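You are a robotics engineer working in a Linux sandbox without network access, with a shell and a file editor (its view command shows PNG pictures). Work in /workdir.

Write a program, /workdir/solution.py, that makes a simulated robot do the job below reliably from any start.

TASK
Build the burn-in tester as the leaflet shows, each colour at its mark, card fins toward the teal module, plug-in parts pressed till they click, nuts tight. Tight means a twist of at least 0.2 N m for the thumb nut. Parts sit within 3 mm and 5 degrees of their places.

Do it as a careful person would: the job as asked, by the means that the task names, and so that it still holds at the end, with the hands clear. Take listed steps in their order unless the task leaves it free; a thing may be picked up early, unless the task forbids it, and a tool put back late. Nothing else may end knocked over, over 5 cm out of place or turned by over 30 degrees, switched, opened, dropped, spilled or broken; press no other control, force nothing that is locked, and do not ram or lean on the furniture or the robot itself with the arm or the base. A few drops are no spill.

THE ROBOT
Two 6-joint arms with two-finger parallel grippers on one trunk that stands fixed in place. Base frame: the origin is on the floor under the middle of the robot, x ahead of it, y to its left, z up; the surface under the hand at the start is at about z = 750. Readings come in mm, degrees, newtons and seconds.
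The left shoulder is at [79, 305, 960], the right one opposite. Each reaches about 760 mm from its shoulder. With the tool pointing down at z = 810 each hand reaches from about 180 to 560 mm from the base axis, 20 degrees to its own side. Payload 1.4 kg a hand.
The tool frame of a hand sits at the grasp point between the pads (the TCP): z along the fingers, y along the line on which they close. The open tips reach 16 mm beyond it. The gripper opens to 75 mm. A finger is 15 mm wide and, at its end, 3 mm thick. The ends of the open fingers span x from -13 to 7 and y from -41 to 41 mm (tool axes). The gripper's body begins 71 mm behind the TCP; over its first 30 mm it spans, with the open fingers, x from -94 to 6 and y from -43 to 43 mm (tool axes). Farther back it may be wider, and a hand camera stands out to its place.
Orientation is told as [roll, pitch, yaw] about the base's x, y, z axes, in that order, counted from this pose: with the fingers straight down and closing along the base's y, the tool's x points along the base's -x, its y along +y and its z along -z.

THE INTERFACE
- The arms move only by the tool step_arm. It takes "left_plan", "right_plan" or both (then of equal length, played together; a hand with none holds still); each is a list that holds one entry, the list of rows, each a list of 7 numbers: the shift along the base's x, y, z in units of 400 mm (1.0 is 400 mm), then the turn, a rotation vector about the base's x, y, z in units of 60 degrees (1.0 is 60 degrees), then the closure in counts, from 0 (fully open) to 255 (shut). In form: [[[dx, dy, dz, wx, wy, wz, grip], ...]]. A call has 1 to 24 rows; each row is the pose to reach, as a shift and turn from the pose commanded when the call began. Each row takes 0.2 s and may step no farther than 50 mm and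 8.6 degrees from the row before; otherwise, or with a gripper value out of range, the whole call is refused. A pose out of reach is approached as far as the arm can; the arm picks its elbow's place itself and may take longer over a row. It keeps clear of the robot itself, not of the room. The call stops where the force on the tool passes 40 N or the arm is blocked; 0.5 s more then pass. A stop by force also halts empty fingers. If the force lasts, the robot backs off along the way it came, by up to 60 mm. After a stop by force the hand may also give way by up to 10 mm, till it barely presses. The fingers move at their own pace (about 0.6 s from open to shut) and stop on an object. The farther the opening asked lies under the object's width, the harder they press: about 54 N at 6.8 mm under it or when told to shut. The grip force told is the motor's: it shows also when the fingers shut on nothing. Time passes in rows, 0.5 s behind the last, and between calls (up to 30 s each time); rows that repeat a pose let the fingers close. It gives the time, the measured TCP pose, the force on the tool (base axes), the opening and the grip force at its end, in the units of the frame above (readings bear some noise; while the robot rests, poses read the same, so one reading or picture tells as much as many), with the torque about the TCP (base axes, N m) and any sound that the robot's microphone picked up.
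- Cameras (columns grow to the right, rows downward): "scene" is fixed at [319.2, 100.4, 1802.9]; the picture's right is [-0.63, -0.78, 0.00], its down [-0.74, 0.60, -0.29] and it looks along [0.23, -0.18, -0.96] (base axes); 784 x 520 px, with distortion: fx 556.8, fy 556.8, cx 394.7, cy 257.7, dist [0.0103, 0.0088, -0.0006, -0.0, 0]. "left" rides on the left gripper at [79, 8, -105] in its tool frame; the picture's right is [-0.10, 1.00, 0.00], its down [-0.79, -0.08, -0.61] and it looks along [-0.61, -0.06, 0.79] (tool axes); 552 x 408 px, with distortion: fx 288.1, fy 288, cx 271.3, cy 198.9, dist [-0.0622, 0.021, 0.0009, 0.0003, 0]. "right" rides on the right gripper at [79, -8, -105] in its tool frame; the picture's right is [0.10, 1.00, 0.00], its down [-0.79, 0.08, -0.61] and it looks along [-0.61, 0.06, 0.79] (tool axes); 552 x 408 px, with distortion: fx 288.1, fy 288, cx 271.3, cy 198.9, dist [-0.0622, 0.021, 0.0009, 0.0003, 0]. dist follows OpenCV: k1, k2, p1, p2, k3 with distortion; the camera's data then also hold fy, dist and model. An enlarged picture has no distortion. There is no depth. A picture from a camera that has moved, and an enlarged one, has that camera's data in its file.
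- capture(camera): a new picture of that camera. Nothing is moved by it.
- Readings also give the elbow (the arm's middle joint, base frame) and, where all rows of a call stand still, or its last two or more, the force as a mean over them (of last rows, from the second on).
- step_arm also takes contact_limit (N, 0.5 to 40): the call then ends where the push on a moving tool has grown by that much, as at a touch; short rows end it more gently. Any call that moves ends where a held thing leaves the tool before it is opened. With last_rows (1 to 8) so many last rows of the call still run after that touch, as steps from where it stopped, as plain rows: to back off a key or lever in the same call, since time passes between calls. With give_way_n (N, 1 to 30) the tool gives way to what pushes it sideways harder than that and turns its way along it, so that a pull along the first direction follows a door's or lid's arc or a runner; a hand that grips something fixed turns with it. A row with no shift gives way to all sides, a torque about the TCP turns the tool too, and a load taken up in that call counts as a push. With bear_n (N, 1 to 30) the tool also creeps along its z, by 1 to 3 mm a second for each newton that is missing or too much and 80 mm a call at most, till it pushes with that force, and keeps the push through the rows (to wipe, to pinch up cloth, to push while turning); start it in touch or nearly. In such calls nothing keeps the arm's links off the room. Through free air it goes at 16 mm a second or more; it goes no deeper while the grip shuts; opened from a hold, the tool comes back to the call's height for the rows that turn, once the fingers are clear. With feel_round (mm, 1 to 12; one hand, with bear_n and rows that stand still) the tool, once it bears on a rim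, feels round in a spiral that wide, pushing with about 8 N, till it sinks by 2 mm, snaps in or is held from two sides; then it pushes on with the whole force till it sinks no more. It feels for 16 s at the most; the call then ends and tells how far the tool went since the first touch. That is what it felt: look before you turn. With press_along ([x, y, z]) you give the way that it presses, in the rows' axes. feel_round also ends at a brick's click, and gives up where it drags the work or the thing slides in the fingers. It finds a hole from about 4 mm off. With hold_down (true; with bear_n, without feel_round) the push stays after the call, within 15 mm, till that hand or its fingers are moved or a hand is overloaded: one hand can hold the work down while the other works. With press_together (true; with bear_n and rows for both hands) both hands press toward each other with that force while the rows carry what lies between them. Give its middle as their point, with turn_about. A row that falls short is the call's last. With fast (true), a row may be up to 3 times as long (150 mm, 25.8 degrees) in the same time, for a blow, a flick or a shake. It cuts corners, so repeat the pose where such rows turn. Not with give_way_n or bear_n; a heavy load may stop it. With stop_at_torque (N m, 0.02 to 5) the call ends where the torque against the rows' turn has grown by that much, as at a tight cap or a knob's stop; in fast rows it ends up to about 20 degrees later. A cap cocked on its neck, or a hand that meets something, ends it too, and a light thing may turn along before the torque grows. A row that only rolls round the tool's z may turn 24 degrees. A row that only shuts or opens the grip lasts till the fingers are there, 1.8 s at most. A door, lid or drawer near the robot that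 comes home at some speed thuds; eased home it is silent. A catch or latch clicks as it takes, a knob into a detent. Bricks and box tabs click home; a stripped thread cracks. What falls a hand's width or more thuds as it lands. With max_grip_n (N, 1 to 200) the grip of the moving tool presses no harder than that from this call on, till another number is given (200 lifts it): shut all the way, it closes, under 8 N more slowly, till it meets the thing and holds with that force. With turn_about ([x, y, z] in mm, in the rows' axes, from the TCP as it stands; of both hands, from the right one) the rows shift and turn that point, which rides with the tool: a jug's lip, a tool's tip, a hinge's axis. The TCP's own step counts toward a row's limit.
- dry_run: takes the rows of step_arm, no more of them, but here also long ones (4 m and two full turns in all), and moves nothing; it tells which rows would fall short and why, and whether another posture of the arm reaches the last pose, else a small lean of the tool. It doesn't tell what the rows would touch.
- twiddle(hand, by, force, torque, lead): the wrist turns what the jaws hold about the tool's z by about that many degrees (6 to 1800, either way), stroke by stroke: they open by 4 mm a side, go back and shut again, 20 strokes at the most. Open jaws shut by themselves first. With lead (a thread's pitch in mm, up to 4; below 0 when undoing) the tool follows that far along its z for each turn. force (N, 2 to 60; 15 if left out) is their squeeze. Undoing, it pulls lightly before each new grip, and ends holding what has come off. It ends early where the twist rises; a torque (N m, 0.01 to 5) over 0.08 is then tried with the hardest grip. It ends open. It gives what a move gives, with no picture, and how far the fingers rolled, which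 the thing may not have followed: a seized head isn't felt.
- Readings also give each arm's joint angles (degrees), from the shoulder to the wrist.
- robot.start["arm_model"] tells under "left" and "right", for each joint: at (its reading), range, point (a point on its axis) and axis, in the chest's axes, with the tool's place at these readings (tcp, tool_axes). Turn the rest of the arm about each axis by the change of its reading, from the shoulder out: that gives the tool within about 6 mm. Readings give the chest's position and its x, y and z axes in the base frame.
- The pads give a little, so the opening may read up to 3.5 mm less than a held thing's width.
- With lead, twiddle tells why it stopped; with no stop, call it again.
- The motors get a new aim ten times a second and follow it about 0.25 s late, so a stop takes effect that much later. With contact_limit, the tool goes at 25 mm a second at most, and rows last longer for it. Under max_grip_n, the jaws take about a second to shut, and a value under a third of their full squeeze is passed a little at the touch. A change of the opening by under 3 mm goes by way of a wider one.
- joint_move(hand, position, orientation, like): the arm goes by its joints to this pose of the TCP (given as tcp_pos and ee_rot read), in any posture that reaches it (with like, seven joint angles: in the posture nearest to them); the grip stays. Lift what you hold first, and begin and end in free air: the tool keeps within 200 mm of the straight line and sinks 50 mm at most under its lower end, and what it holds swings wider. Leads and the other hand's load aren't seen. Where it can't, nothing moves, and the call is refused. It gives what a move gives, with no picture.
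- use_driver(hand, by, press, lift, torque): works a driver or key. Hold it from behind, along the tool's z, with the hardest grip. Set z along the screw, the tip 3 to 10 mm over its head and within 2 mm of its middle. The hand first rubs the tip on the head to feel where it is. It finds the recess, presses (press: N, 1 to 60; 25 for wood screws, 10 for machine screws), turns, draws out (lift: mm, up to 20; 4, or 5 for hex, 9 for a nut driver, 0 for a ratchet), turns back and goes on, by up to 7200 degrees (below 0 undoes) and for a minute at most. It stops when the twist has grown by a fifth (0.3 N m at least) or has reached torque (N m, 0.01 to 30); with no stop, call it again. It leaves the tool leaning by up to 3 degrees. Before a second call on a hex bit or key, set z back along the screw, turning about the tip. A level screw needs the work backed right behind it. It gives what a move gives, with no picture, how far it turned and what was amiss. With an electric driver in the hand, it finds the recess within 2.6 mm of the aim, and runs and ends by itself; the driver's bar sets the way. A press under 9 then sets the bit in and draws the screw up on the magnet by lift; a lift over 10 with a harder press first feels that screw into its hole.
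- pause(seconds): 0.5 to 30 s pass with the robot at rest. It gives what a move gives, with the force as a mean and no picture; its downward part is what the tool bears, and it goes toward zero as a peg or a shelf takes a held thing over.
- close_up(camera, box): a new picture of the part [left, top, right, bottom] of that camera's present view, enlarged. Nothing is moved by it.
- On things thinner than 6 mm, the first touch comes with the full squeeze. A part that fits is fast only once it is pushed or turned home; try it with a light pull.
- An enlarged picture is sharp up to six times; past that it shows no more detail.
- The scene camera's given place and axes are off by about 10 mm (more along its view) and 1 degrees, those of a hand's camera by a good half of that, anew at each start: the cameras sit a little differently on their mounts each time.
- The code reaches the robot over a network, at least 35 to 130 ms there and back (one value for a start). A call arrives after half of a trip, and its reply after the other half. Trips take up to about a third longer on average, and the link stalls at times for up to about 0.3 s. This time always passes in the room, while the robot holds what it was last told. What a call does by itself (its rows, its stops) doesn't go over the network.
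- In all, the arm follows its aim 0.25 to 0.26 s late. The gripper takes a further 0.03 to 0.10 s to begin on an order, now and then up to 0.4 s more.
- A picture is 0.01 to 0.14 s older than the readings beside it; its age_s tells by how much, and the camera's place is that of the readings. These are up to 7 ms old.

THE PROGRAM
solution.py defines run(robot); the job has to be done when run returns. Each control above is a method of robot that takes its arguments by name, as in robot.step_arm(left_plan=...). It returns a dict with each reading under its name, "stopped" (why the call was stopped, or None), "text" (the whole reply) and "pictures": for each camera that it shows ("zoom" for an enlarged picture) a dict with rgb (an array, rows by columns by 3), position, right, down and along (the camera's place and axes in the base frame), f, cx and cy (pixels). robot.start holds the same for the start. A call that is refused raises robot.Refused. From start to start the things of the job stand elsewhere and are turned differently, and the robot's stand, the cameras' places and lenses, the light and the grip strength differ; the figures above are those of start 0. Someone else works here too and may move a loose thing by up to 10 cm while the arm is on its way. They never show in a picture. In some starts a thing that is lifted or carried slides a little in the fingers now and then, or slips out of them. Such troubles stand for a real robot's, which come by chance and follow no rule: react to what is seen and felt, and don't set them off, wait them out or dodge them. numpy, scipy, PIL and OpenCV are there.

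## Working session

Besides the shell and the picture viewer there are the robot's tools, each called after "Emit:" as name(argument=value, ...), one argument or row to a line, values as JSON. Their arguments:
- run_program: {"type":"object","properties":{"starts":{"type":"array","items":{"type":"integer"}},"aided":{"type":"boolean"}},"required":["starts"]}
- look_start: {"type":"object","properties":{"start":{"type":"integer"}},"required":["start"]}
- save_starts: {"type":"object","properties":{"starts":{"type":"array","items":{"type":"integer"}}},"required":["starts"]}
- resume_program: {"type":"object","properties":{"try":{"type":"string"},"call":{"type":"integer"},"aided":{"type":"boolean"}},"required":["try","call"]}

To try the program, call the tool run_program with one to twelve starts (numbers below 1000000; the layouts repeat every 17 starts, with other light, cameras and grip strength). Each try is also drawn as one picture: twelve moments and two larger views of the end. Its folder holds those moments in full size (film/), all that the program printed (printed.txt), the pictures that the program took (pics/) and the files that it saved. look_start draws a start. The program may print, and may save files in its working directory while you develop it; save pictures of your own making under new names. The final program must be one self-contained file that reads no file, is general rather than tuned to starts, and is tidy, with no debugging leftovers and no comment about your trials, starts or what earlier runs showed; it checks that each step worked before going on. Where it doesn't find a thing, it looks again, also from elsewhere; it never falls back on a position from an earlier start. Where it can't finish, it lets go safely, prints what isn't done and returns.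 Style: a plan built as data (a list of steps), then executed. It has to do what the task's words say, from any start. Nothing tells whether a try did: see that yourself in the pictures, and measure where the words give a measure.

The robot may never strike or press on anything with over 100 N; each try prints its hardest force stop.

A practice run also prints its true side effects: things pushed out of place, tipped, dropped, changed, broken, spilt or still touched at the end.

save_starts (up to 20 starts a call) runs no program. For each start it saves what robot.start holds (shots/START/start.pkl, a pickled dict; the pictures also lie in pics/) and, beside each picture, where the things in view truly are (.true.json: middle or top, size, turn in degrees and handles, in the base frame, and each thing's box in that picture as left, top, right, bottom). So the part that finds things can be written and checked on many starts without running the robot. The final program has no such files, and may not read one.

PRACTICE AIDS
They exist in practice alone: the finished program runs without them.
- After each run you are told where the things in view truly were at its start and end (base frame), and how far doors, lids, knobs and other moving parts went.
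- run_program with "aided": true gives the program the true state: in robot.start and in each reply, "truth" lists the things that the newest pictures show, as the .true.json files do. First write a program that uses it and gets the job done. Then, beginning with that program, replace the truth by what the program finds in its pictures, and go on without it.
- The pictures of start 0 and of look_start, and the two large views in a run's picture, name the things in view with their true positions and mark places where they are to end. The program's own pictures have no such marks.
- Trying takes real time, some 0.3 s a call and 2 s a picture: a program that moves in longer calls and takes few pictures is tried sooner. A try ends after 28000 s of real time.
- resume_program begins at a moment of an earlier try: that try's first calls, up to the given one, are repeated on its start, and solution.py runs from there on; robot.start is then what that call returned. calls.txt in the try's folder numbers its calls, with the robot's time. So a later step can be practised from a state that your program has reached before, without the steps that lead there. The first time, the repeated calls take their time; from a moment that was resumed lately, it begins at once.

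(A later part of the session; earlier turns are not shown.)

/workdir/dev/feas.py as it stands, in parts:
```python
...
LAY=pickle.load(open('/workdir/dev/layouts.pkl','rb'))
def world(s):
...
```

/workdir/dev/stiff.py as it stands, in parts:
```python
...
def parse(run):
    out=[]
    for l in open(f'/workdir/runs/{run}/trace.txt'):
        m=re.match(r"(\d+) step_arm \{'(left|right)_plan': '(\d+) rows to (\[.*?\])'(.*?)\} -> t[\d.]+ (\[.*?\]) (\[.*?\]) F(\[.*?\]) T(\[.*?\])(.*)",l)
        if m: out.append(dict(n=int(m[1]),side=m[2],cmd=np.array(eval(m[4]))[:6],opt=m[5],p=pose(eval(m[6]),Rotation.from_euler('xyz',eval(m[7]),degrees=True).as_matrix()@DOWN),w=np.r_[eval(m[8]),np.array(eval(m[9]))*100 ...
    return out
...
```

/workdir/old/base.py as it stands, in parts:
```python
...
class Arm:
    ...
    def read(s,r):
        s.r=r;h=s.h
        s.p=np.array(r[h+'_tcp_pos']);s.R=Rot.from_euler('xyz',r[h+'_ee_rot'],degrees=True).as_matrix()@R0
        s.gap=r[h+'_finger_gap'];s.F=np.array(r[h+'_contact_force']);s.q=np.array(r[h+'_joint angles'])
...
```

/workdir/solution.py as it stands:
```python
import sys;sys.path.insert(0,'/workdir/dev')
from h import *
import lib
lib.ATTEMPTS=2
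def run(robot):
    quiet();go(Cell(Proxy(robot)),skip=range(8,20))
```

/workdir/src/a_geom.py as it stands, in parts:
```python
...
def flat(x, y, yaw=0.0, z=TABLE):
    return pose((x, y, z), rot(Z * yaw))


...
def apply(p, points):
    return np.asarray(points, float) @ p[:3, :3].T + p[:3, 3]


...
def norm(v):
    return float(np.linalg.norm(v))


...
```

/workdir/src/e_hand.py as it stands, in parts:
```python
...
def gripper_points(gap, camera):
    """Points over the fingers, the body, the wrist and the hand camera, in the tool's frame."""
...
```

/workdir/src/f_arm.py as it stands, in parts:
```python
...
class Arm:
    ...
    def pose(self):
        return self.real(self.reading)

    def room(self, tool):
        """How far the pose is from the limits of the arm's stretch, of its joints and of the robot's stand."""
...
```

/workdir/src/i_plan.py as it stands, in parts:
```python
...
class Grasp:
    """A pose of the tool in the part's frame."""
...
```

```bash
cd /workdir; cat src/k_skills.py
```

```text
# ---------------------------------------------------------------- taking and moving things

RESTING = (4, 4, 1.2, 0.4, 0.4, 3)


def inspect(cell, arm, thing):
    """Measures a resting thing with the hand camera; its holder and its neighbours there follow."""
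    lean = 2.0 if thing.kind in ('card', 'fuse') else 0.0
    for margin, doubt in ((16, 1), (45, 3)):
        view = arm.look(thing.corners(margin))
        covariance = scatter(np.multiply(RESTING, (doubt, doubt, 1, 1, 1, doubt))) + scatter((0, 0, 0, lean, lean / 2, 0), thing.pose)
        fit = search_shape([view], thing.shape, thing.pose, covariance, cell.bodies(thing))
        log('inspect', thing.name, arm.side, fit.share, fit.count, between(thing.pose, fit.pose))
        keep('inspect ' + thing.name, view, arm, bodies=[(thing.shape, fit.pose)], guess=thing.pose, others=cell.bodies(thing))
        if fit.share > 0.45:
            place = upright(fit.pose, thing.grips[0].height)
            if thing.holder:
                cell.put(thing.holder, shifted(thing.holder.pose, place[:3, 3] - thing.pose[:3, 3]))
            cell.put(thing, place)
            return
    raise Trouble(f'the {thing.name} is not where it was')


def approach(cell, thing, grasp):
    """Brings the hand before the thing and measures it from there."""
    arm = grasp.arm
    cell.park(arm)
    arm.opening = grasp.opening
    arm.travel(thing.pose @ grasp.pose @ pose(-Z * STANDOFF))
    before = thing.pose
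    inspect(cell, arm, thing)
    if norm(between(before, thing.pose) * (1, 1, 0, 0, 0, 1)) > 12:
        raise Trouble(f'the {thing.name} has moved')


def take_hold(cell, thing, grasp):
    arm = grasp.arm
    approach(cell, thing, grasp)
    goal = thing.pose @ grasp.pose
    for back in (30, 20):
        arm.move(goal @ pose(-Z * (back + 10)), goal @ pose(-Z * back), stride=12)
    arm.move(goal, stride=7, free=not grasp.cant)
    log(' at', between(goal, arm.pose), arm.force)
    if norm(between(goal, arm.pose)[:3] * (1, 1, not grasp.cant)) > 1.5:
        arm.settle(goal, 8 * goal[:3, 2], 1.5, 2)
    arm.grip(0, max_grip_n=200)
    if 1 < arm.gap - grasp.width < 5:  # the fingertips have met the holder
        log(' too low', between(goal, arm.pose), arm.gap)
        arm.grip(grasp.opening)
        arm.settle(shifted(goal, Z * 2), -Z * 5, 1.5, 2)
        arm.grip(0)
    log(' gripped', between(goal, arm.pose), arm.gap)
    if not arm.grips(grasp.width):
        raise Trouble(f'the fingers missed the {thing.name}')


def withdraw(arm, opening):
    """Opens the fingers and draws the hand back along them."""
    arm.grip(min(OPEN, opening))
    arm.move(arm.pose @ pose(-Z * 20), arm.eased(arm.pose @ pose(-Z * STANDOFF), 5), stride=14)


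def pick(cell, part, grasp):
    """Takes the part and lifts it clear."""
    arm = grasp.arm
    take_hold(cell, part, grasp)
    slide = (apply(inv(arm.pose) @ part.pose @ grasp.pose, PAD) - PAD) * (1, 0, 1)
    arm.held, arm.grasp = part, grasp
    arm.in_hand = arm.gripped = shifted(inv(grasp.pose), slide)
    part.pose, part.holder = None, None
    lifted = shifted(arm.pose, Z * 28)
    arm.move(lifted, stride=7, free=False)
    if grasp.cant:  # such a grip is less sure, so the part is brought nearer before it goes higher
        arm.move(shifted(lifted, 70 * arm.inward(lifted)), stride=20)
    log(' lifted', arm.gap)
    check_held(arm)


def check_held(arm):
    if not arm.grips(arm.grasp.width):
        raise Trouble(f'the {arm.held.name} slipped out of the fingers')


def measure_held(cell, arm, view):
    """Finds how the part lies in the hand: as it was gripped, or else as it has slid."""
    part, pads = arm.held, arm.pose @ pose(PAD)
    guess = arm.pose @ arm.gripped
    fit = search_shape([view], part.shape, guess, scatter((1.5, 0.3, 1.5, 0.6, 0.6, 0.6), guess, pads), cell.bodies(), 0.8, 4)
    log(' in hand', fit.share, fit.count, between(arm.gripped, inv(arm.pose) @ fit.pose))
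    if fit.share < 0.85:
        slid = search_shape([view], part.shape, guess, scatter((4, 0.3, 4, 0.6, 6, 0.6), guess, pads), cell.bodies(), 0.85, 8)
        log('  loose', slid.share, slid.count, between(arm.gripped, inv(arm.pose) @ slid.pose))
        if slid.share > max(0.5, fit.share + 0.15):
            fit, arm.gripped = slid, inv(arm.pose) @ slid.pose
    if fit.share > 0.45:
        arm.in_hand = inv(arm.pose) @ fit.pose


def let_go(arm, spare):
    """Releases the part where it is."""
    part, part.pose = arm.held, arm.pose @ arm.in_hand
    arm.held = None
    withdraw(arm, arm.grasp.width + spare)


def set_down(cell, arm, place):
    """Puts the part in the hand on the table."""
    part, grasp = arm.held, arm.grasp
    goal = place @ grasp.level
    arm.travel(shifted(goal, Z * 25))
    check_held(arm)
    arm.move(shifted(goal, Z * 8), shifted(goal, Z * 1), stride=5, free=False, force=-2 * Z)
    log(' set down', between(goal, arm.pose), arm.force, arm.gap)
    arm.relax()
    let_go(arm, grasp.opening - grasp.width)
    middle = apply(part.pose, Z * part.grips[0].height)
    part.pose = flat(*middle[:2], yaw_of(part.pose) * (part.kind != 'nut'))


def drag(cell, part, grasp):
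    """Draws a part that is too far off to be gripped toward the shoulder, with the fingertips on its top."""
    arm = grasp.arm
    approach(cell, part, grasp)
    inward = arm.inward(part.pose)
    touch = shifted(part.pose @ grasp.pose, -2 * inward)
    arm.move(shifted(touch, Z * 10 + 20 * inward), shifted(touch, Z * 10), stride=10)
    arm.settle(shifted(touch, Z * 5), -Z * 5, 1.5, 2)
    log(' over', between(touch, arm.pose))
    arm.move(touch, stride=3, free=False, force=-3 * Z)
    log(' touch', between(touch, arm.pose), arm.force)
    play({arm: arm.commands([shifted(touch, DRAG * inward)], 4, bearing=-3 * Z)})
    log(' dragged', between(touch, arm.pose), arm.force)
    arm.move(shifted(arm.pose, Z * 15), stride=6, free=False)
    withdraw(arm, 0)
    cell.put(part, shifted(part.pose, DRAG * inward))
    survey(cell)


def make_room(cell):
    """Slides the fuse strip aside, by no more than it takes, where it narrows the chassis' way too much."""
    strip = cell.of_kind('fuse strip')[0]
    start, least = strip.pose, find_lane(cell)[0]
    outward = Y * np.sign(start[1, 3] - cell.chassis.pose[1, 3])
    options = []
    for shift in range(10, 36, 5) if least < 6 else ():
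        cell.put(strip, shifted(start, shift * outward))
        options.append((min(find_lane(cell)[0], 10) - shift / 100, shift))
    cell.put(strip, start)
    room, shift = max(options, default=(least, 0))
    log('lane', least, room, shift)
    stations = [Station(start), Station(shifted(start, shift * outward))]
    grasp = room > least + 2 and best_grasp(grasps_of(strip, cell.arms.values()), stations, cell.obstacles(strip, *cell.contents(strip)))[1]
    if grasp:
        take_hold(cell, strip, grasp)
        before = grasp.arm.pose
        grasp.arm.move(shifted(before, shift * outward), stride=5, free=False)
        grasp.arm.relax()
        cell.put(strip, grasp.arm.pose @ inv(before) @ strip.pose)
        withdraw(grasp.arm, grasp.opening)


def haul(cell):
    """Takes the chassis by both posts and draws it along the lane."""
    chassis, holds = cell.chassis, {}
    for arm, (x, y) in zip((cell.arms['left'], cell.arms['right']), POSTS):
        tool = arm.eased(chassis.pose @ pose((x, y, 68), aim(-10 * np.sign(y), 30)), 12)
        holds[arm], arm.opening = inv(chassis.pose) @ tool, 40
        if norm(holds[arm][:2, 3] - (x, y)) > 1:
            raise Trouble('the chassis is out of reach')
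        arm.travel(tool @ pose(-Z * 45))
    if not all([cell.sight_chassis(arm, arm.look()) for arm in holds]):
        raise Trouble('the chassis is not where it was')

    def lead(way, **options):
        return move_together({arm: [place @ hold for place in way] for arm, hold in holds.items()}, **options)

    def hands_off():
        return np.mean([between(chassis.pose @ hold, arm.pose)[:3] for arm, hold in holds.items()], axis=0) * (1, 1, 0)

    way = find_lane(cell)[1]
    lead([chassis.pose], stride=15)
    for arm in holds:
        arm.opening = 0
    lead([chassis.pose], free=False)
    log('gaps', [arm.gap for arm in holds], hands_off())
    if not all(arm.grips(11) for arm in holds):
        raise Trouble('the fingers missed the posts')
    cell.loosen_chassis(6, 2)
    cell.put(chassis, way[-1])
    if lead(way, free=False):
        log('lag', hands_off(), [arm.force for arm in holds])
        lead(steps(way[-1], shifted(way[-1], -hands_off()), 3), free=False)
    play({arm: steps(arm.command, arm.strained(arm.reading, np.zeros(3)), 3) for arm in holds})
    cell.put(chassis, shifted(chassis.pose, hands_off()))
    for arm in holds:
        arm.opening = 40
    play({arm: [arm.command] for arm in holds})
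    move_together({arm: [arm.pose @ pose(-Z * 45)] for arm in holds})
    if not all([cell.sight_chassis(arm, arm.look()) for arm in holds]):
        raise Trouble('the chassis did not follow')
    log('chassis', between(flat(0, 0), chassis.pose))


def draw_near(cell):
    """Brings the chassis to where both hands can work on it upright."""
    if cell.chassis.pose[0, 3] > WORK_X + 10:
        make_room(cell)
        haul(cell)
        survey(cell)
    if cell.chassis.pose[0, 3] > WORK_X + 10:
        raise Trouble('the chassis is still too far off')


def fetch(cell, kind, paint, seat):
    """Gets a part for the seat into a hand that can fit it, by way of a nearer place if need be."""
    parts = [part for part in cell.of_kind(kind) if part.holder is not cell.chassis and paint in (None, part.paint)]
    arms = turning_arms(cell, seat) if kind == 'nut' else list(cell.arms.values())
    for _ in range(4):
        goal = Station(cell.chassis.pose @ seat, parts[0].entry + 25, 7, PRESSES[-1] * (kind not in ('bar', 'nut')))
        cost, grasp, part = min(((*best_grasp(grasps_of(part, arms), [Station(part.pose), goal], cell.obstacles(part)), part)
                                 for part in parts), key=itemgetter(0))
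        if grasp:
            log('== ', part.name, grasp.arm.side, grasp.width, grasp.tilt, cost)
            pick(cell, part, grasp)
            return grasp.arm
        if kind in ('card', 'fuse'):
            break
        parts.sort(key=lambda part: min(norm(part.pose[:2, 3] - arm.chain.base) for arm in cell.arms.values()))
        grasp, place = plan_staging(cell, parts[0], arms, goal)
        if grasp:
            log('== stage', parts[0].name, grasp.arm.side, grasp.tilt, grasp.cant, between(flat(0, 0), place))
            pick(cell, parts[0], grasp)
            set_down(cell, grasp.arm, place)
            continue
        grasp = kind == 'nut' and plan_dragging(cell, parts[0])
        if not grasp:
            break
        log('== drag', parts[0].name, grasp.arm.side, grasp.cant)
        drag(cell, parts[0], grasp)
    raise Trouble(f'no hand can bring a {kind} to its seat')
```

```bash
cd /workdir; cat src/l_fit.py src/m_run.py; cat dev/h.py dev/lib.py dev/devlog.py dev/ed.py dev/show.py
```

```text
# ---------------------------------------------------------------- fitting parts

STROKE = 96  # the wrist turns a nut from this far on one side of its middle to as far on the other
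LEAD = 0.66  # how far a nut comes down in one stroke
TIGHT = 0.35  # N m


def offset_from(cell, arm, seat):
    """The twist from its seat to the part in the hand, in the chassis' axes."""
    return between(seat, inv(cell.chassis.pose) @ arm.pose @ arm.in_hand)


def over_seat(cell, arm, seat, height):
    """The tool's pose with the part in the hand so high over its seat."""
    return shifted(cell.chassis.pose @ seat @ inv(arm.in_hand), Z * height)


def view_held(cell, arm, seat, zoom):
    """One picture that shows how the part lies in the hand and where its seat is."""
    check_held(arm)
    part, guess = arm.held, arm.pose @ arm.in_hand
    view = arm.look(np.r_[apply(guess, part.shape.corners), apply(cell.chassis.pose @ seat, CUBE * (45, 45, 5))], zoom)
    measure_held(cell, arm, view)
    found = cell.sight_chassis(arm, view)
    keep('held ' + part.name, view, arm, bodies=[(part.shape, arm.pose @ arm.in_hand), cell.chassis.body], guess=guess, others=cell.bodies(cell.chassis))
    return found


def carry_over(cell, arm, seat):
    """Brings the part in the hand over its seat, with a look from afar first."""
    entry = arm.held.entry
    over = arm.raised(over_seat(cell, arm, seat, entry))
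    arm.travel(arm.raised(shifted(over, -80 * over[:3, 2] * (1, 1, 0))))
    if not view_held(cell, arm, seat, 1.2):
        raise Trouble('the chassis is not where it was')
    arm.move(arm.raised(over_seat(cell, arm, seat, entry)), over_seat(cell, arm, seat, entry + 25), stride=25)


def likeliest(arm, missed):
    """Where a seat most likely is, given the offsets at which the part caught on its rim."""
    grid = np.mgrid[-4.8:4.9:0.4, -4.8:4.9:0.4, 0:1].reshape(3, -1).T
    depth = (arm.pose @ arm.camera)[:3, 2] * (1, 1, 0)
    chance = np.exp(-((grid ** 2).sum(1) - 0.55 * (grid @ depth / norm(depth)) ** 2) / 2.4)
    for miss in missed:
        chance *= 1 - 0.92 * np.exp(-(((grid - miss) ** 2).sum(1) / 1.1) ** 2)
    return grid[chance.argmax()]


def seek(cell, arm, seat, enter):
    """Tries the likeliest places round the seat in turn, till enter tells that the part has gone in."""
    carry_over(cell, arm, seat)
    entry, missed = arm.held.entry, []
    while len(missed) < 12:
        arm.move(over_seat(cell, arm, seat, entry + 16), over_seat(cell, arm, seat, entry + 11), stride=10)
        view_held(cell, arm, seat, 2.2)
        wanted = likeliest(arm, missed)
        arm.settle(shifted(over_seat(cell, arm, seat, entry + 3), wanted), -Z * 6, 0.7)
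        check_held(arm)
        aside = offset_from(cell, arm, seat)[:3] * (1, 1, 0)
        log(' settled', wanted, offset_from(cell, arm, seat))
        if enter(cell, arm, shifted(seat, aside)):
            log(' hops', len(missed))
            return
        missed.append(aside)
        arm.move(shifted(arm.pose, Z * (entry + 8 - offset_from(cell, arm, seat)[2])), stride=6, free=False)
    raise Trouble(f'the {arm.held.name} does not go in')


def lower(cell, arm, seat):
    """Lowers the part into its guides; false if it catches on their rim."""
    entry = arm.held.entry
    if entry > 10:
        arm.move(over_seat(cell, arm, seat, entry - 5), stride=3, free=False, force=-3 * Z)
        log(' in', offset_from(cell, arm, seat), arm.force)
        if offset_from(cell, arm, seat)[2] > entry - 4.5:
            return False
    arm.move(over_seat(cell, arm, seat, 0), stride=3, free=False)
    log(' down', offset_from(cell, arm, seat), arm.force, arm.clicks)
    return True


def plug_in(cell, arm, seat):
    """Lowers the part and presses it harder and harder; true once it clicks."""
    clicks = arm.clicks
    if not lower(cell, arm, seat):
        return False
    start = arm.pose
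    for force in PRESSES:
        if arm.clicks > clicks or not arm.push(-Z * force, start):
            break
        log(' press', offset_from(cell, arm, seat), arm.force, arm.clicks - clicks)
    arm.relax()
    cell.loosen_chassis(1.0, 0.3)
    return arm.clicks > clicks


def lay_on(cell, arm, seat):
    """Lowers the bar over the studs; true once it lies on the posts."""
    if not lower(cell, arm, seat):
        return False
    arm.push(-Z * 4)
    arm.relax()
    log(' laid', offset_from(cell, arm, seat))
    return offset_from(cell, arm, seat)[2] < 4


def stroke(cell, arm, seat, height, count=10):
    """The tool's poses through one stroke that turns a nut on its stud clockwise."""
    stud = cell.chassis.pose @ seat
    outward = stud[:2, 3] - arm.chain.base
    middle = np.degrees(np.arctan2(outward[1], outward[0]))
    nut = shifted(stud, Z * height)[:3, 3]
    hold = arm.in_hand[:3, 3] if arm.held else inv(Grasp(arm, KINDS['nut'].grips[0], 0, 0).pose)[:3, 3]
    return [pose(nut, aim(middle + yaw, 0)) @ pose(-hold) for yaw in np.linspace(STROKE, -STROKE, count + 1)]


def turning_arms(cell, seat):
    """The arms that can turn a nut on this stud, or else the one that comes nearest to it."""
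    rooms = {arm: min(map(arm.room, stroke(cell, arm, seat, 15)[1:-1])) for arm in cell.arms.values()}
    return [arm for arm, room in rooms.items() if room >= min(25, max(rooms.values()))]


def start_thread(cell, arm, seat):
    """Turns the nut on the stud's end under a light push; true if it then withstands a pull."""
    entry = arm.held.entry
    path = stroke(cell, arm, seat, entry - 1, 24)
    arm.move(path[0], stride=3, free=False, force=-2 * Z)
    log(' on', offset_from(cell, arm, seat))
    arm.roll(path[1:], 0, 7, -3 * Z)
    arm.relax()
    low = offset_from(cell, arm, seat)[2]
    arm.push(4 * Z)
    rise = offset_from(cell, arm, seat)[2] - low
    log(' turned', low, rise, arm.gap)
    arm.relax()
    check_held(arm)
    if rise < 4 and low < entry - 1:
        return True
    arm.move(shifted(arm.pose, Z * 12), stride=6, free=False)
    arm.roll(stroke(cell, arm, seat, entry + 12)[::-1], 0, 12)
    return False


def check_fitted(cell, arm, part):
    """Looks at the chassis and a part on it; gives how far the part is from its seat, or None if it is not seen."""
    view = arm.look(part.corners(30), 2.2)
    cell.sight_chassis(arm, view)
    fit = search_shape([view], part.shape, part.pose, scatter((0.5, 0.5, 2, 2, 2, 1)), cell.bodies(part))
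    log(' SEATED', part.name, fit.share, between(part.pose, fit.pose))
    keep('seated ' + part.name, view, arm, bodies=[(part.shape, fit.pose), cell.chassis.body], guess=part.pose, others=cell.bodies(cell.chassis, part))
    return between(part.pose, fit.pose) if fit.share > 0.35 else None


def fit_part(cell, kind, index):
    """Puts a part of the kind, and of the colour of the mark there, into its seat."""
    seat = pose(SEATS[kind][index])
    if kind == 'card' and cell.marks['module'][0] == 'teal':
        seat = turned(seat, 180)
    arm = next((arm for arm in cell.arms.values() if arm.held), None)
    arm = arm or fetch(cell, kind, cell.marks[kind][index] if kind in cell.marks else None, seat)
    part, goal = arm.held, seat
    if kind == 'nut':
        goal = turned(seat, yaw_of(inv(cell.chassis.pose) @ stroke(cell, arm, seat, 0)[0] @ arm.in_hand))
    seek(cell, arm, goal, {'bar': lay_on, 'nut': start_thread}.get(kind, plug_in))
    let_go(arm, 11 if kind in ('bar', 'nut') else 7)
    part.holder, part.slot = cell.chassis, seat
    cell.put(cell.chassis, cell.chassis.pose)
    if kind != 'nut':
        check_fitted(cell, arm, part)
    report(cell, part)


def tighten(cell, index):
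    """Runs a nut that has caught its thread down, stroke by stroke, and tightens it."""
    seat = pose(SEATS['nut'][index])
    nut = min(cell.contents(cell.chassis), key=lambda part: norm(part.slot - seat))
    arm = min(turning_arms(cell, seat), key=lambda arm: norm(between(arm.pose, nut.pose)[:3]))
    cell.park(arm)
    arm.opening = 35
    above = stroke(cell, arm, seat, 45)
    if norm(between(arm.pose, above[-1])[:3]) > 30:
        arm.travel(above[0])
    arm.move(*arm.sweep(arm.pose, above[0]))
    if not cell.sight_chassis(arm, arm.look()):
        raise Trouble('the chassis is not where it was')
    arm.move(stroke(cell, arm, seat, 20)[0], stride=12)
    arm.settle(stroke(cell, arm, seat, 1)[0], -Z * 8, 1.2)
    for count in range(16):
        path = stroke(cell, arm, seat, 0.5)
        free = arm.roll(path[1:], 0, 20, max_grip_n=14, stop_at_torque=0.2)
        log(' stroke', count, between(path[-1], arm.pose), arm.gap, arm.stopped)
        if not arm.grips(24.5):
            raise Trouble('the fingers missed the nut')
        if not free:
            break
        arm.roll(path[-2::-1], 35, 20)
    arm.relax()
    arm.grip(35, max_grip_n=200)
    arm.move(*arm.sweep(arm.pose, stroke(cell, arm, seat, 1)[3]), free=False)
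    reply = cell.robot.twiddle(hand=arm.side, by=200, force=20, torque=TIGHT)
    arm.take(reply)
    arm.command, arm.opening, arm.adrift = arm.reading, arm.gap, True
    log(' twiddle', say(arm))
    withdraw(arm, 40)
    cell.loosen_chassis(2, 1)
    check_fitted(cell, arm, nut)


# ---------------------------------------------------------------- the plan

ATTEMPTS = 5
Step = namedtuple('Step', 'title action arguments needs_survey', defaults=((), True))


def make_plan():
    plan = [Step('find the chassis and read its marks', find_chassis, (), False),
            Step('find the edges of the bench', measure_bench, (), False),
            Step('find the parts', survey, (), False),
            Step('draw the chassis within reach', draw_near)]
    for kind, seats in SEATS.items():
        for index in reversed(range(len(seats))):
            name = f'{kind} {index + 1} of {len(seats)}'
            plan.append(Step('fit ' + name, fit_part, (kind, index)))
            if kind == 'nut':
                plan.append(Step('tighten ' + name, tighten, (index,)))
    return plan + [Step('take the hands away', Cell.park, (), False)]


def clear_hands(cell):
    """Takes both hands off the work; a part that is still gripped stays in its hand."""
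    for arm in cell.arms.values():
        arm.relax()
        if arm.held and not arm.grips(arm.grasp.width):
            arm.held = None
        if arm.held:
            arm.move(shifted(arm.pose, Z * 30), stride=7, free=False)
        elif norm(between(arm.pose, PARKED[arm.side])[:3]) > 50:
            withdraw(arm, arm.opening or arm.gap + 10)


def carry_out(cell, step):
    """Does a step, and after trouble looks round and tries it again; true if it got done."""
    for attempt in range(ATTEMPTS):
        try:
            if attempt:
                clear_hands(cell)
                if step.needs_survey:
                    survey(cell)
            step.action(cell, *step.arguments)
            return True
        except (Trouble, cell.robot.Refused) as trouble:
            print(f'{step.title}: {trouble}')
            log('TROUBLE', step.title, trouble)
    return False


def give_up(cell):
    """Lays down what a hand still holds and takes the hands away."""
    try:
        clear_hands(cell)
        for arm in cell.arms.values():
            if arm.held:
                places = (place for places in free_spots(cell, arm.held, arm.chain.base + (320, 0)) for place in places)
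                place = next((place for place in places if arm.room(place @ arm.grasp.level) > 20), None)
                if place is not None:
                    set_down(cell, arm, place)
        cell.park()
    except (Trouble, cell.robot.Refused) as trouble:
        print(f'while taking the hands away: {trouble}')


def run(robot):
    cell, plan = Cell(robot), make_plan()
    for number, step in enumerate(plan):
        if not carry_out(cell, step):
            give_up(cell)
            print('Not done: ' + '; '.join(step.title for step in plan[number:]))
            return
    print('The tester is built.')
from lib import *
import lib,os,re
class Proxy:
    """counts calls, writes every call to trace.txt"""
    def __init__(s,robot,n=0): s.r=robot;s.n=n;s.start=robot.start;s.Refused=robot.Refused;s.f=open('trace.txt','w');s.last=robot.start;s.truth=robot.start.get('truth')
    def __getattr__(s,name):
        if name.startswith('__'): raise AttributeError(name)
        def call(**kw):
            s.n+=1
            o={k:(v if not k.endswith('_plan') else '%d rows to %s'%(len(v[0]),np.round(np.array(v[0][-1])*(400,400,400,60,60,60,1),1).tolist())) for k,v in kw.items()}
            try: r=getattr(s.r,name)(**kw)
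            except Exception as e: s.f.write('%d %s %s REFUSED %s\n'%(s.n,name,o,e));s.f.flush();raise
            t=' | '.join(l for l in r.get('text','').split('\n') if not re.match(r'(left_|right_|chest|time|truth|left joints|right joints|stops so far)',l) and 'centre' not in l)
            h='left' if 'left_plan' in kw or kw.get('hand')=='left' else 'right'
            if h+'_tcp_pos' in r and name not in('capture','close_up'): t='t%.1f %s %s F%s T%s g%s/%s '%(r['time'],r[h+'_tcp_pos'],r[h+'_ee_rot'],r[h+'_contact_force'],r[h+'_torque'],r[h+'_finger_gap'],r[h+'_finger_force'])+t;s.last=r
            else: t=''
            if r.get('truth'): s.truth=r['truth']
            s.f.write('%d %s %s -> %s\n'%(s.n,name,o,t[:700]));s.f.flush();return r
        return call
    def __reduce__(s): return (int,(s.n,))
def checkpoint(c,name):
    pickle.dump(c,open('ck_%s.pkl'%name,'wb'));log('CHECKPOINT',name,c.robot.n)
def restore(robot,run,name):
    c=pickle.load(open('/workdir/runs/%s/ck_%s.pkl'%(run,name),'rb'));c.robot=Proxy(robot,c.robot)
    for a in c.arms.values(): a.robot=c.robot
    for p,q in zip(c.things,make_kit()):
        for k in('grips','entry','turns','tilts','cue'): setattr(p,k,getattr(q,k))
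    return c
def go(c,first=0,last=99,skip=()):
    plan=make_plan()[:last]
    for n,step in list(enumerate(plan))[first:]:
        if n in skip: continue
        log('#### STEP',n,step.title);checkpoint(c,str(n))
        if not carry_out(c,step): checkpoint(c,'fail');give_up(c);print('NOT DONE from',n,step.title);return
    print('done')
import os,glob,sys,pickle,time
for _f in sorted(glob.glob('/workdir/src/*.py')): exec(compile(open(_f).read(),_f,'exec'))
exec(open('/workdir/dev/devlog.py').read())
np.set_printoptions(precision=2,suppress=True,linewidth=200)
from mont import mont
def load(s,run='006'): return pickle.load(open(f'/workdir/runs/{run}_start{s}/log.pkl','rb'))['log']
def draw(view,bodies,scale=1,gamma=.7,im=None,flip=False,crop=None):
    im=cv2.resize((255*(view.rgb/255.)**gamma).astype(np.uint8)[...,::-1],None,fx=scale,fy=scale,interpolation=cv2.INTER_CUBIC)
    for k,(s,p) in enumerate(bodies):
        e=Edges(view,s,p,[b for j,b in enumerate(bodies) if j!=k],limit=9000)
        if not e.count: continue
        px,n=e.locate(p)
        for q,nn,pa in zip(px,n,e.painted):
            t=nn[::-1]*(1,-1);c=(q+.5)*scale-.5
            cv2.line(im,tuple(((c-t*1.2)*16).astype(int)),tuple(((c+t*1.2)*16).astype(int)),(0,0,255) if pa else (255,255,0),1,cv2.LINE_AA,4)
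    if crop is not None: im=im[int(crop[1]*scale):int(crop[3]*scale),int(crop[0]*scale):int(crop[2]*scale)]
    return cv2.rotate(im,cv2.ROTATE_180) if flip else im
def tune(make,par,data,free=None,iters=3,fixed=(),spread=(20,20,20,4,4,4),reach=3,pw=.3):
    """data: list of [view,pose,others]; bundle-adjusts shape parameters"""
    par=dict(par);names=[k for k in (free or par) if k not in fixed]
    for it in range(iters):
        S=make(par);alts=[]
        for k in names:
            q=dict(par);q[k]+=1e-3;alts.append(make(q))
        H=np.eye(len(names)+1)*pw;g=np.zeros(len(names)+1);rs=[]
        for d in data:
            v,p=d[0],d[1];oth=d[2] if len(d)>2 else ()
            sp=d[3] if len(d)>3 else spread
            f=fit_shape([v],S,p,sp,oth,reaches=(3,2,2));p=d[1]=f.pose
            e=Edges(v,S,p,oth,limit=9000)
            if e.count<8: continue
            e.learn_colours(p);px,n,off,w=e.measure(p,reach);Jp=e.slopes(p,n)
            eye=apply(inv(p),v.pose[:3,3]);base=S.outline(eye)[0];cols=[]
            for a in alts:
                o=a.outline(eye)[0]
                cols.append((((o-base)[e.index]@p[:3,:3].T)*Jp[:,:3]).sum(1)/1e-3 if len(o)==len(base) else np.zeros(e.count))
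            Jq=np.array(cols+[np.sign(e.step.sum(1))*0]).T
            w=w/(1+(off/1.)**2);rs.append(np.sqrt((w*off**2).sum()/w.sum()))
            A=Jp.T@(Jp*w[:,None])+np.diag(1/np.maximum(sp,1e-3)**2);B=Jq.T@(Jp*w[:,None])
            H+=Jq.T@(Jq*w[:,None])-B@np.linalg.solve(A,B.T);g+=Jq.T@(w*off)-B@np.linalg.solve(A,Jp.T@(w*off))
        x=np.linalg.solve(H,g)
        for k,dx in zip(names,x): par[k]+=float(np.clip(dx*1.3,-.8,.8))
    print('rms',np.round(rs,2));print({k:round(v,2) for k,v in par.items()})
    return par
def tool_of(r,h): return pose(r[h+'_tcp_pos'],Rotation.from_euler('xyz',r[h+'_ee_rot'],degrees=True).as_matrix()@DOWN)
KEPT=[]
def keep(tag,view,arm=None,**kw):
    os.makedirs('kept',exist_ok=True)
    KEPT.append(dict(tag=tag,rgb=view.rgb,f=view.f,centre=view.centre,pose=view.pose.copy(),blind=view.blind,tool=arm and arm.pose,side=arm and arm.side,gap=arm and arm.gap,**kw));pickle.dump(KEPT[-1],open('kept/%03d.pkl'%(len(KEPT)-1),'wb'));KEPT[-1]=None;return view
def dump(**kw): pickle.dump(dict(log=KEPT,**kw),open('log.pkl','wb'))
def unkeep(d):
    p=d['pose'];v=View(dict(rgb=d['rgb'],f=d['f'],cx=d['centre'][0],cy=d['centre'][1],position=p[:3,3],right=p[:3,0],down=p[:3,1],along=p[:3,2]));v.blind=d['blind'];v.d=d;v.tag=d['tag'];return v
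def views_of(run,pre=''): return [unkeep(d) for d in (pickle.load(open(f,'rb')) for f in sorted(glob.glob(f'/workdir/runs/{run}/kept/*.pkl'))) if d['tag'].startswith(pre)]
def pic(v,g=.7): return (255*(v.rgb/255.)**g).astype(np.uint8)[::-1,::-1,::-1]
def quiet(): _LOG[0]=open('log.txt','w')
def truth_things(r):
    out=[]
    for t in r['truth']:
        n=t['name'];c=t['centre'];p=flat(c[0],c[1],t['yaw']+90,t['foot_top_z'][0]);w=n.split()[0]
        s={'retaining':bar_shape,'fan':fan_shape,'plug-in':relay_shape,'network':lambda:module_shape('teal'),'power':lambda:module_shape('grey')}.get(w)
        s=s() if s else card_shape(w) if 'card' in n else fuse_shape(w) if 'fuse' in n else None
        if s: out.append(Thing(n,s,p))
    return out
def tune2(make,par,data,fixed=(),reaches=(10,8,6,5,4,3,3,2),pw=.15,cap=1.5):
    """data: [view,pose,others,spread,anchor]; priors stay anchored"""
    par=dict(par);names=[k for k in par if k not in fixed]
    for reach in reaches:
        S=make(par);alts=[make({**par,k:par[k]+1e-3}) for k in names]
        H=np.eye(len(names))*pw;g=np.zeros(len(names));rs=[];back=[]
        for d in data:
            v,p,oth,sp,anchor=d;e=Edges(v,S,p,oth,limit=9000)
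            if e.count<8: continue
            if reach<5: e.learn_colours(p)
            px,n,off,w=e.measure(p,reach);Jp=e.slopes(p,n)
            eye=apply(inv(p),v.pose[:3,3]);base=S.outline(eye)[0];cols=[]
            for a in alts:
                o=a.outline(eye)[0]
                cols.append((((o-base)[e.index]@p[:3,:3].T)*Jp[:,:3]).sum(1)/1e-3 if len(o)==len(base) else np.zeros(e.count))
            Jq=np.array(cols).T;w=w/(1+(off/(reach/2.5))**2);rs.append(np.sqrt((w*off**2).sum()/w.sum()));w=w/(1+w.sum()/100)
            P=np.diag(1/np.maximum(sp,1e-3)**2);A=Jp.T@(Jp*w[:,None])+P;B=Jq.T@(Jp*w[:,None]);b=Jp.T@(w*off)-P@between(anchor,p)
            H+=Jq.T@(Jq*w[:,None])-B@np.linalg.solve(A,B.T);g+=Jq.T@(w*off)-B@np.linalg.solve(A,b);back.append((d,A,B,b))
        x=np.clip(np.linalg.solve(H,g),-cap,cap)
        for k,dx in zip(names,x): par[k]+=float(dx)
        for d,A,B,b in back: d[1]=nudged(d[1],np.linalg.solve(A,b-B.T@x))
    print('rms',np.round(rs,2));print({k:round(v,2) for k,v in par.items()})
    return par
import time as _time
_T0=_time.time()
def _fmt(a):
    if isinstance(a,np.ndarray): return '['+' '.join('%.1f'%v for v in a.ravel())+']'
    if isinstance(a,(float,np.floating)): return '%.2f'%a
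    return str(a)
_LOG=[None]
def log(*a):
    s='%4.0f '%(_time.time()-_T0)+' '.join(map(_fmt,a))
    if _LOG[0] is None: print(s)
    else: _LOG[0].write(s+'\n');_LOG[0].flush()
def say(a):
    import re
    return ' | '.join(l for l in a.text.split('\n') if not re.match(r'(left_|right_|chest|time|truth|left joints|right joints|stops so far)',l) and 'centre' not in l)[:400]
def report(c,p):
    T=[t for t in getattr(c.robot,'truth',None) or [] if norm(np.array(t['centre'])-apply(p.pose,p.shape.middle))<22]
    log(' RESULT',[(t['name'],t['centre'],t['yaw'],t.get('tilt')) for t in T],apply(p.pose,p.shape.middle))
def sub(f,a,b,n=1):
    f='/workdir/src/'+[x for x in __import__('os').listdir('/workdir/src') if x.startswith(f+'_')][0]
    s=open(f).read();assert s.count(a)==n,(f,a,s.count(a));open(f,'w').write(s.replace(a,b))
from h import *
run=sys.argv[1];pre=sys.argv[2] if len(sys.argv)>2 else '';sel=eval('np.s_['+sys.argv[3]+']') if len(sys.argv)>3 else np.s_[:]
V=[v for v in views_of(run) if re.search(pre,v.tag)][sel];ims=[]
for v in V:
    im=draw(v,v.d.get('bodies',[]),flip=True);cv2.putText(im,v.tag,(3,14),0,.5,(0,255,255),1);ims.append(im)
mont(ims,cols=min(3,len(ims)) if len(ims)!=4 else 2,w=520 if len(ims)>4 or len(ims)==3 else 700)
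```

```bash
cd /workdir; cat > dev/build.py <<'E'
"""concatenates src into one file without the development calls"""
import ast,glob,sys
src=''.join(open(f).read() for f in sorted(glob.glob('/workdir/src/*.py')))
drop=set()
for n in ast.walk(ast.parse(src)):
    if isinstance(n,ast.Expr) and isinstance(n.value,ast.Call) and getattr(n.value.func,'id','') in('log','keep','report'):
        drop|=set(range(n.lineno,n.end_lineno+1))
out=''.join(l for i,l in enumerate(src.splitlines(True),1) if i not in drop)
while '\n\n\n\n' in out: out=out.replace('\n\n\n\n','\n\n\n')
ast.parse(out);open(sys.argv[1] if len(sys.argv)>1 else '/workdir/solution.py','w').write(out);print(len(out.splitlines()),'lines')
E
python dev/build.py /tmp/s.py; python -m pyflakes /tmp/s.py 2>&1 | head; cp -r src src_bak2; cat dev/feas.py; cat dev/top.py; grep -n -i "nut\|drag" runs/027_start0/log.txt | tail -40
```

```text
2030 lines
python3.13: No module named pyflakes
from lib import *
LAY=pickle.load(open('/workdir/dev/layouts.pkl','rb'))
def world(s):
    st=pickle.load(open(f'/workdir/shots/{s}/start.pkl','rb'))
    class R: start=st
    c=Cell(R);L=LAY[s];c.chassis.pose=L['chassis'];c.scene.pose=L['camera']
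    name={'retaining bar':'bar','fan cartridge':'fan','plug-in relay':'relay','power module':'grey module','network module':'teal module'}
    for t in L['things']:
        n=name.get(t['name']) or t['name'].split()[0]+' '+t['name'].split()[-1]
        q=[p for p in c.things if p.name==n and p.pose is None]
        if q: q[0].pose=flat(*t['centre'][:2],t['yaw']+90,t['foot_top_z'][0])
    for p,n in zip(c.of_kind('nut'),L['nuts']): p.pose=flat(*n[:2])
    K=lambda k:[p for p in c.of_kind(k) if p.pose is not None]
    def mid(ps): return flat(*np.mean([p.pose[:2,3] for p in ps],0),yaw_of(ps[0].pose))
    H=c.things[1:5];P=[mid(K('card')),mid(K('fan')),mid([p for p in K('fuse') if p.paint=='purple'])@pose((0,18,0)),mid(K('bar'))]
    for p in c.of_kind('card'): p.slot=pose((0,64-32*('green','orange','red','white','yellow').index(p.paint),4))
    for p,k in zip(c.of_kind('fuse'),(1,0,2,4,3)): p.slot=pose((0,72-36*k,4))
    for h,p in zip(H,P): c.put(h,p)
    c.front=260 if s==0 else 213;c.walls=[(Shape([box('grey',(0,1000),(-300,0),(0,500))],100),flat(0,-535 if s==0 else -585))]
    return c
def simulate(s):
    c=world(s);out=[];t=time.time();room,way=find_lane(c);out.append('lane %d -> y%d'%(room,way[-1][1,3]));c.put(c.chassis,way[-1]);A=list(c.arms.values())
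    f=lambda g:'%s%d/%d%s'%(g.arm.side[0],g.width,g.tilt,'c%d'%g.cant if g.cant else '')
    for kind,seats in SEATS.items():
      for i in reversed(range(len(seats))):
        seat=pose(seats[i]);parts=[p for p in c.of_kind(kind) if p.holder is not c.chassis and(kind not in c.marks or p.paint==c.marks[kind][i])];arms=turning_arms(c,seat) if kind=='nut' else A;o=kind[:2]+':'
        for _ in range(4):
            goal=Station(c.chassis.pose@seat,parts[0].entry+25,7,21*(kind not in('bar','nut')))
            cost,g,p=min(((*best_grasp(grasps_of(p,arms),[Station(p.pose),goal],c.obstacles(p)),p) for p in parts),key=itemgetter(0))
            if g: o+=f(g);break
            parts.sort(key=lambda part:min(norm(part.pose[:2,3]-arm.chain.base) for arm in A));p=parts[0]
            g,place=plan_staging(c,p,arms,goal)
            if g: o+='['+f(g)+']';p.pose=flat(*place[:2,3],yaw_of(place)*(kind!='nut'));p.holder=None;continue
            g=plan_dragging(c,p)
            if not g: o+='FAIL';break
            o+='{'+f(g)+'}';d=np.r_[g.arm.chain.base-p.pose[:2,3],0];p.pose=shifted(p.pose,55*d/norm(d))
        p.holder,p.slot=c.chassis,seat;c.put(c.chassis,c.chassis.pose)
        if kind not in('card','fuse') or '[' in o or 'F' in o or '{' in o: out.append(o)
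    print(s,' '.join(out),'%.0fs'%(time.time()-t),flush=True)
if __name__=='__main__':
    for s in map(int,sys.argv[1:]): simulate(s)
from feas import *
def ortho(v,x=(150,900),y=(-700,500),s=.55,z=TABLE):
    g=np.mgrid[x[1]:x[0]:-1/s,y[1]:y[0]:-1/s];P=np.dstack([g[0],g[1],g[0]*0+z]);px=v.project(P).astype(np.float32)
    return cv2.remap(v.rgb,px[...,0],px[...,1],cv2.INTER_CUBIC)[...,::-1].copy()
if __name__=='__main__':
    ims=[]
    for s in map(int,sys.argv[1:]):
        c=world(s);v=c.scene;v.pose=LAY[s]['camera'];im=ortho(v,s=.43)
        for x in range(200,900,100): cv2.putText(im,str(x),(0,int((900-x)*.43)),0,.35,(0,0,255),1);cv2.line(im,(0,int((900-x)*.43)),(12,int((900-x)*.43)),(0,0,255))
        for y in range(-600,500,200): cv2.putText(im,'|'+str(y),(int((500-y)*.43),10),0,.35,(0,0,255),1)
        cv2.putText(im,str(s),(470,310),0,.7,(0,255,255),2);ims.append(im)
    mont(ims,cols=3)
    a=c.arms['right'];print(a.chain.wrist_in_tool,a.chain.range,a.chain.base)
28: 110   locate nut 0.89 0.96 0.87 87 [760.4 -103.2 -0.4 0.0 -0.1 -0.1]
30: 114   locate nut 0.87 0.97 0.88 87 [734.7 -212.3 -0.1 -0.0 0.0 -0.0]
49: 193   locate nut 0.99 0.95 0.85 85 [760.2 -103.1 -0.4 0.0 -0.0 -0.0]
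51: 197   locate nut 0.94 0.96 0.89 88 [734.8 -212.4 -0.3 0.0 -0.0 0.0]
131: 451   locate nut 0.99 0.95 0.87 87 [760.3 -103.1 -0.4 0.0 -0.0 -0.1]
133: 455   locate nut 0.95 0.96 0.90 89 [734.7 -212.3 -0.1 -0.0 0.0 -0.0]
177: 607 #### STEP 21 fit nut 2 of 2
179: 610 == stage nut right 51 0 [380.0 -310.0 0.0 0.0 0.0 0.0]
180: 618 inspect nut right 0.65 70 [2.7 1.1 0.9 -0.3 -0.7 -0.0]
185: 642 ==  nut right 24.50 0 6.00
186: 647 inspect nut right 0.83 81 [-2.3 -0.4 -0.8 -0.2 -0.2 0.2]
201: 711 #### STEP 22 tighten nut 2 of 2
218: 929  SEATED nut 0.99 [0.9 -0.1 0.7 -1.1 -4.8 -0.0]
219: 929 #### STEP 23 fit nut 1 of 2
221: 930 == drag nut right -60
222: 939 inspect nut right 0.81 82 [1.9 1.9 1.4 0.1 -0.2 -0.0]
225: 949  dragged [-59.7 -19.4 -15.3 -0.8 2.0 -0.1] [4.2 2.1 2.6]
231: 987   locate nut 0.92 0.95 0.93 93 [764.4 -99.5 -0.2 0.0 -0.0 0.1]
232: 988 == drag nut right -60
233: 999 inspect nut right 0.76 77 [1.7 2.5 0.8 0.2 -0.2 0.0]
236:1010  dragged [-58.2 -17.3 -13.9 -0.8 1.7 0.0] [4.8 1.4 -0.4]
242:1047   locate nut 0.77 0.77 0.55 54 [748.6 -109.1 -0.0 -0.0 -0.1 0.1]
243:1048 == drag nut right -50
244:1059 inspect nut right 0.34 35 [3.9 7.2 0.9 0.1 -0.0 0.4]
245:1061 inspect nut right 0.39 41 [4.6 8.4 0.4 0.1 -0.1 0.3]
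246:1061 TROUBLE fit nut 1 of 2 the nut is not where it was
252:1097   locate nut 0.84 0.77 0.51 50 [748.5 -109.1 0.0 -0.0 -0.0 0.1]
253:1099   locate nut 0.77 0.77 0.53 52 [748.6 -109.1 0.0 -0.0 -0.1 0.2]
254:1100 == drag nut right -50
255:1109 inspect nut right 0.33 34 [3.7 8.3 1.0 0.1 0.0 0.5]
256:1111 inspect nut right 0.37 39 [4.6 10.0 0.0 0.1 -0.0 0.7]
257:1111 TROUBLE fit nut 1 of 2 the nut is not where it was
```

View /workdir/start0/pics/000_scene.png

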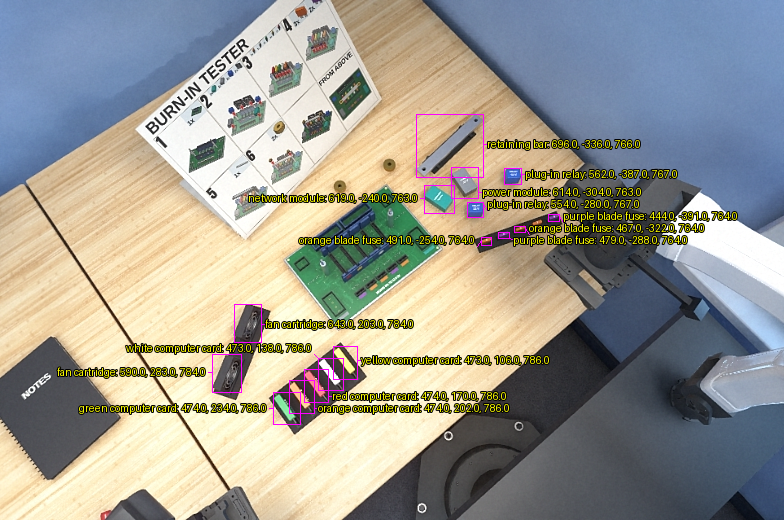

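```bash
cd /workdir; cat > dev/nr.py <<'E'
from feas import *
c=world(0);a=c.arms['right']
print(a.chain.base,a.chain.upper,a.chain.lower,a.chain.wrist,a.chain.wrist_in_tool,a.chain.shoulder,a.chain.range)
for s in range(17):
    print(s,[ (np.round(n[:2]).tolist(),round(min(norm(np.array(n[:2])-b.chain.base) for b in c.arms.values()))) for n in LAY[s]['nuts']])
def maxr(g,room=0):
    for r in range(790,600,-1):
        if a.room(flat(a.chain.base[0]+r,a.chain.base[1])@g)>=room: return r
for cant in (0,10,-10,20,-20,27,-27):
  best=None
  for t in range(48,70):
    for h in(9,10):
      g=Grasp(a,Grip(0,h,24.5,10,0,3),0,t,cant).pose
      P=apply(flat(0,0)@g,gripper_points(34.5,a.camera));far=P[gripper_points(34.5,a.camera)[:,2]<-12][:,2].min()-TABLE
      if far>2: best=(t,h,round(far,1),round(P[:,2].min()-TABLE,1),maxr(g),maxr(g,4))
  print('side grip',cant,best)
for t in range(58,76,2):
  for sg in(1,-1):
    gap=18
    R=rot(-Y*t)@rot(Z*90*sg)@DOWN
    lowy=-np.sign(R[2,1])
    g=pose(turn=R)@pose((-1,-lowy*(gap/2+2.5),-16))
    G=gripper_points(gap,a.camera);P=apply(flat(0,0)@g,G)
    print('pinch',t,sg,round(P[G[:,2]<-12][:,2].min()-TABLE,1),G[G[:,2]<-12][P[G[:,2]<-12][:,2].argmin()],maxr(g),maxr(g,7))
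E
cd dev; python nr.py; sed -n 219,240p ../runs/027_start0/log.txt; python show.py 027_start0 'inspect nut' 2:
```

```text
[  60. -300.] 264.0276409032872 252.16605546690445 73.98291292915462 [ -43.94    0.   -166.34] [ 19.99 960.  ] [[-148.  173.]
 [ -88.  118.]
 [   2.  175.]
 [ -88.   88.]
 [   2.  178.]
 [-118.  118.]]
0 [([742.0, -209.0], 688), ([767.0, -101.0], 734)]
1 [([728.0, -148.0], 685), ([701.0, -76.0], 679)]
2 [([689.0, -219.0], 634), ([730.0, -165.0], 683)]
3 [([769.0, -224.0], 713), ([709.0, -315.0], 649)]
4 [([720.0, -114.0], 686), ([727.0, -193.0], 676)]
5 [([751.0, -226.0], 695), ([720.0, -128.0], 682)]
6 [([703.0, -209.0], 649), ([701.0, -67.0], 682)]
7 [([740.0, -178.0], 691), ([695.0, -187.0], 645)]
8 [([687.0, -285.0], 627), ([732.0, -195.0], 680)]
9 [([709.0, -234.0], 652), ([712.0, -278.0], 652)]
10 [([697.0, -213.0], 643), ([705.0, -271.0], 646)]
11 [([718.0, -248.0], 660), ([709.0, -306.0], 649)]
12 [([680.0, -276.0], 620), ([709.0, -230.0], 653)]
13 [([720.0, -232.0], 663), ([720.0, -146.0], 678)]
14 [([708.0, -147.0], 666), ([723.0, -282.0], 663)]
15 [([692.0, -231.0], 636), ([720.0, -185.0], 670)]
16 [([691.0, -235.0], 634), ([713.0, -156.0], 669)]
side grip 0 (53, 10, np.float64(3.6), np.float64(3.4), 711, 707)
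side grip 10 (52, 10, np.float64(4.6), np.float64(0.1), 708, 704)
side grip -10 (53, 10, np.float64(3.2), np.float64(0.1), 711, 707)
side grip 20 (51, 10, np.float64(3.4), np.float64(-2.9), 703, 699)
side grip -20 (53, 10, np.float64(2.8), np.float64(-3.0), 710, 706)
side grip 27 (50, 10, np.float64(3.1), np.float64(-4.8), 699, 695)
side grip -27 (53, 10, np.float64(2.6), np.float64(-4.8), 709, 705)
pinch 58 1 10.3 [-35.    19.95 -17.  ] 741 734
pinch 58 -1 10.3 [-35.   -19.95 -17.  ] 741 734
pinch 60 1 9.2 [-35.    19.95 -17.  ] 745 738
pinch 60 -1 9.2 [-35.   -19.95 -17.  ] 745 738
pinch 62 1 8.0 [-35.    19.95 -17.  ] 749 742
pinch 62 -1 8.0 [-35.   -19.95 -17.  ] 749 742
pinch 64 1 6.8 [-94.  43. -64.] 752 745
pinch 64 -1 6.8 [-94. -43. -64.] 752 745
pinch 66 1 3.8 [-94.  43. -64.] 755 747
pinch 66 -1 3.8 [-94. -43. -64.] 755 747
pinch 68 1 0.8 [-94.  43. -64.] 757 750
pinch 68 -1 0.8 [-94. -43. -64.] 757 750
pinch 70 1 -2.2 [-94.  43. -64.] 759 752
pinch 70 -1 -2.2 [-94. -43. -64.] 759 752
pinch 72 1 -5.2 [-94.  43. -64.] 760 753
pinch 72 -1 -5.2 [-94. -43. -64.] 760 753
pinch 74 1 -8.2 [-94.  43. -64.] 761 754
pinch 74 -1 -8.2 [-94. -43. -64.] 761 754
 929 #### STEP 23 fit nut 1 of 2
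 929 CHECKPOINT 23 319
 930 == drag nut right -60
 939 inspect nut right 0.81 82 [1.9 1.9 1.4 0.1 -0.2 -0.0]
 943  over [0.3 1.1 6.3 0.1 -0.1 0.1]
 945  touch [-0.5 1.0 -1.7 -0.4 0.5 -0.2] [3.4 1.5 2.6]
 949  dragged [-59.7 -19.4 -15.3 -0.8 2.0 -0.1] [4.2 2.1 2.6]
 967   locate chassis 0.49 0.69 0.90 612 [395.7 -72.9 -1.4 -0.2 -0.5 -1.6]
 975   locate card rack 0.85 0.81 0.77 281 [464.5 169.9 -1.2 2.0 1.1 -0.2]
 978   locate fan tray 1.00 0.96 1.00 234 [609.7 242.2 -3.2 -0.0 0.2 33.8]
 982   locate fuse strip 0.90 0.95 0.99 509 [459.8 -324.3 -0.4 -0.1 -0.0 -19.0]
 985   locate bar rest 1.00 0.96 0.95 162 [688.7 -337.1 0.4 0.1 -0.0 6.9]
 987   locate nut 0.92 0.95 0.93 93 [764.4 -99.5 -0.2 0.0 -0.0 0.1]
 988 == drag nut right -60
 999 inspect nut right 0.76 77 [1.7 2.5 0.8 0.2 -0.2 0.0]
1003  over [-0.1 -0.3 4.2 -0.0 0.3 -0.1]
1005  touch [0.6 -0.5 -1.0 0.1 0.1 -0.1] [4.9 2.3 0.5]
1010  dragged [-58.2 -17.3 -13.9 -0.8 1.7 0.0] [4.8 1.4 -0.4]
1027   locate chassis 0.49 0.69 0.90 612 [395.7 -72.9 -1.4 -0.2 -0.5 -1.6]
1033   locate card rack 0.84 0.81 0.76 275 [464.5 170.0 -1.2 2.0 1.1 -0.2]
1036   locate fan tray 1.00 0.96 1.00 234 [609.7 242.2 -3.2 -0.0 0.2 33.8]
1041   locate fuse strip 0.90 0.95 0.99 508 [459.8 -324.3 -0.4 -0.1 -0.0 -19.0]
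```

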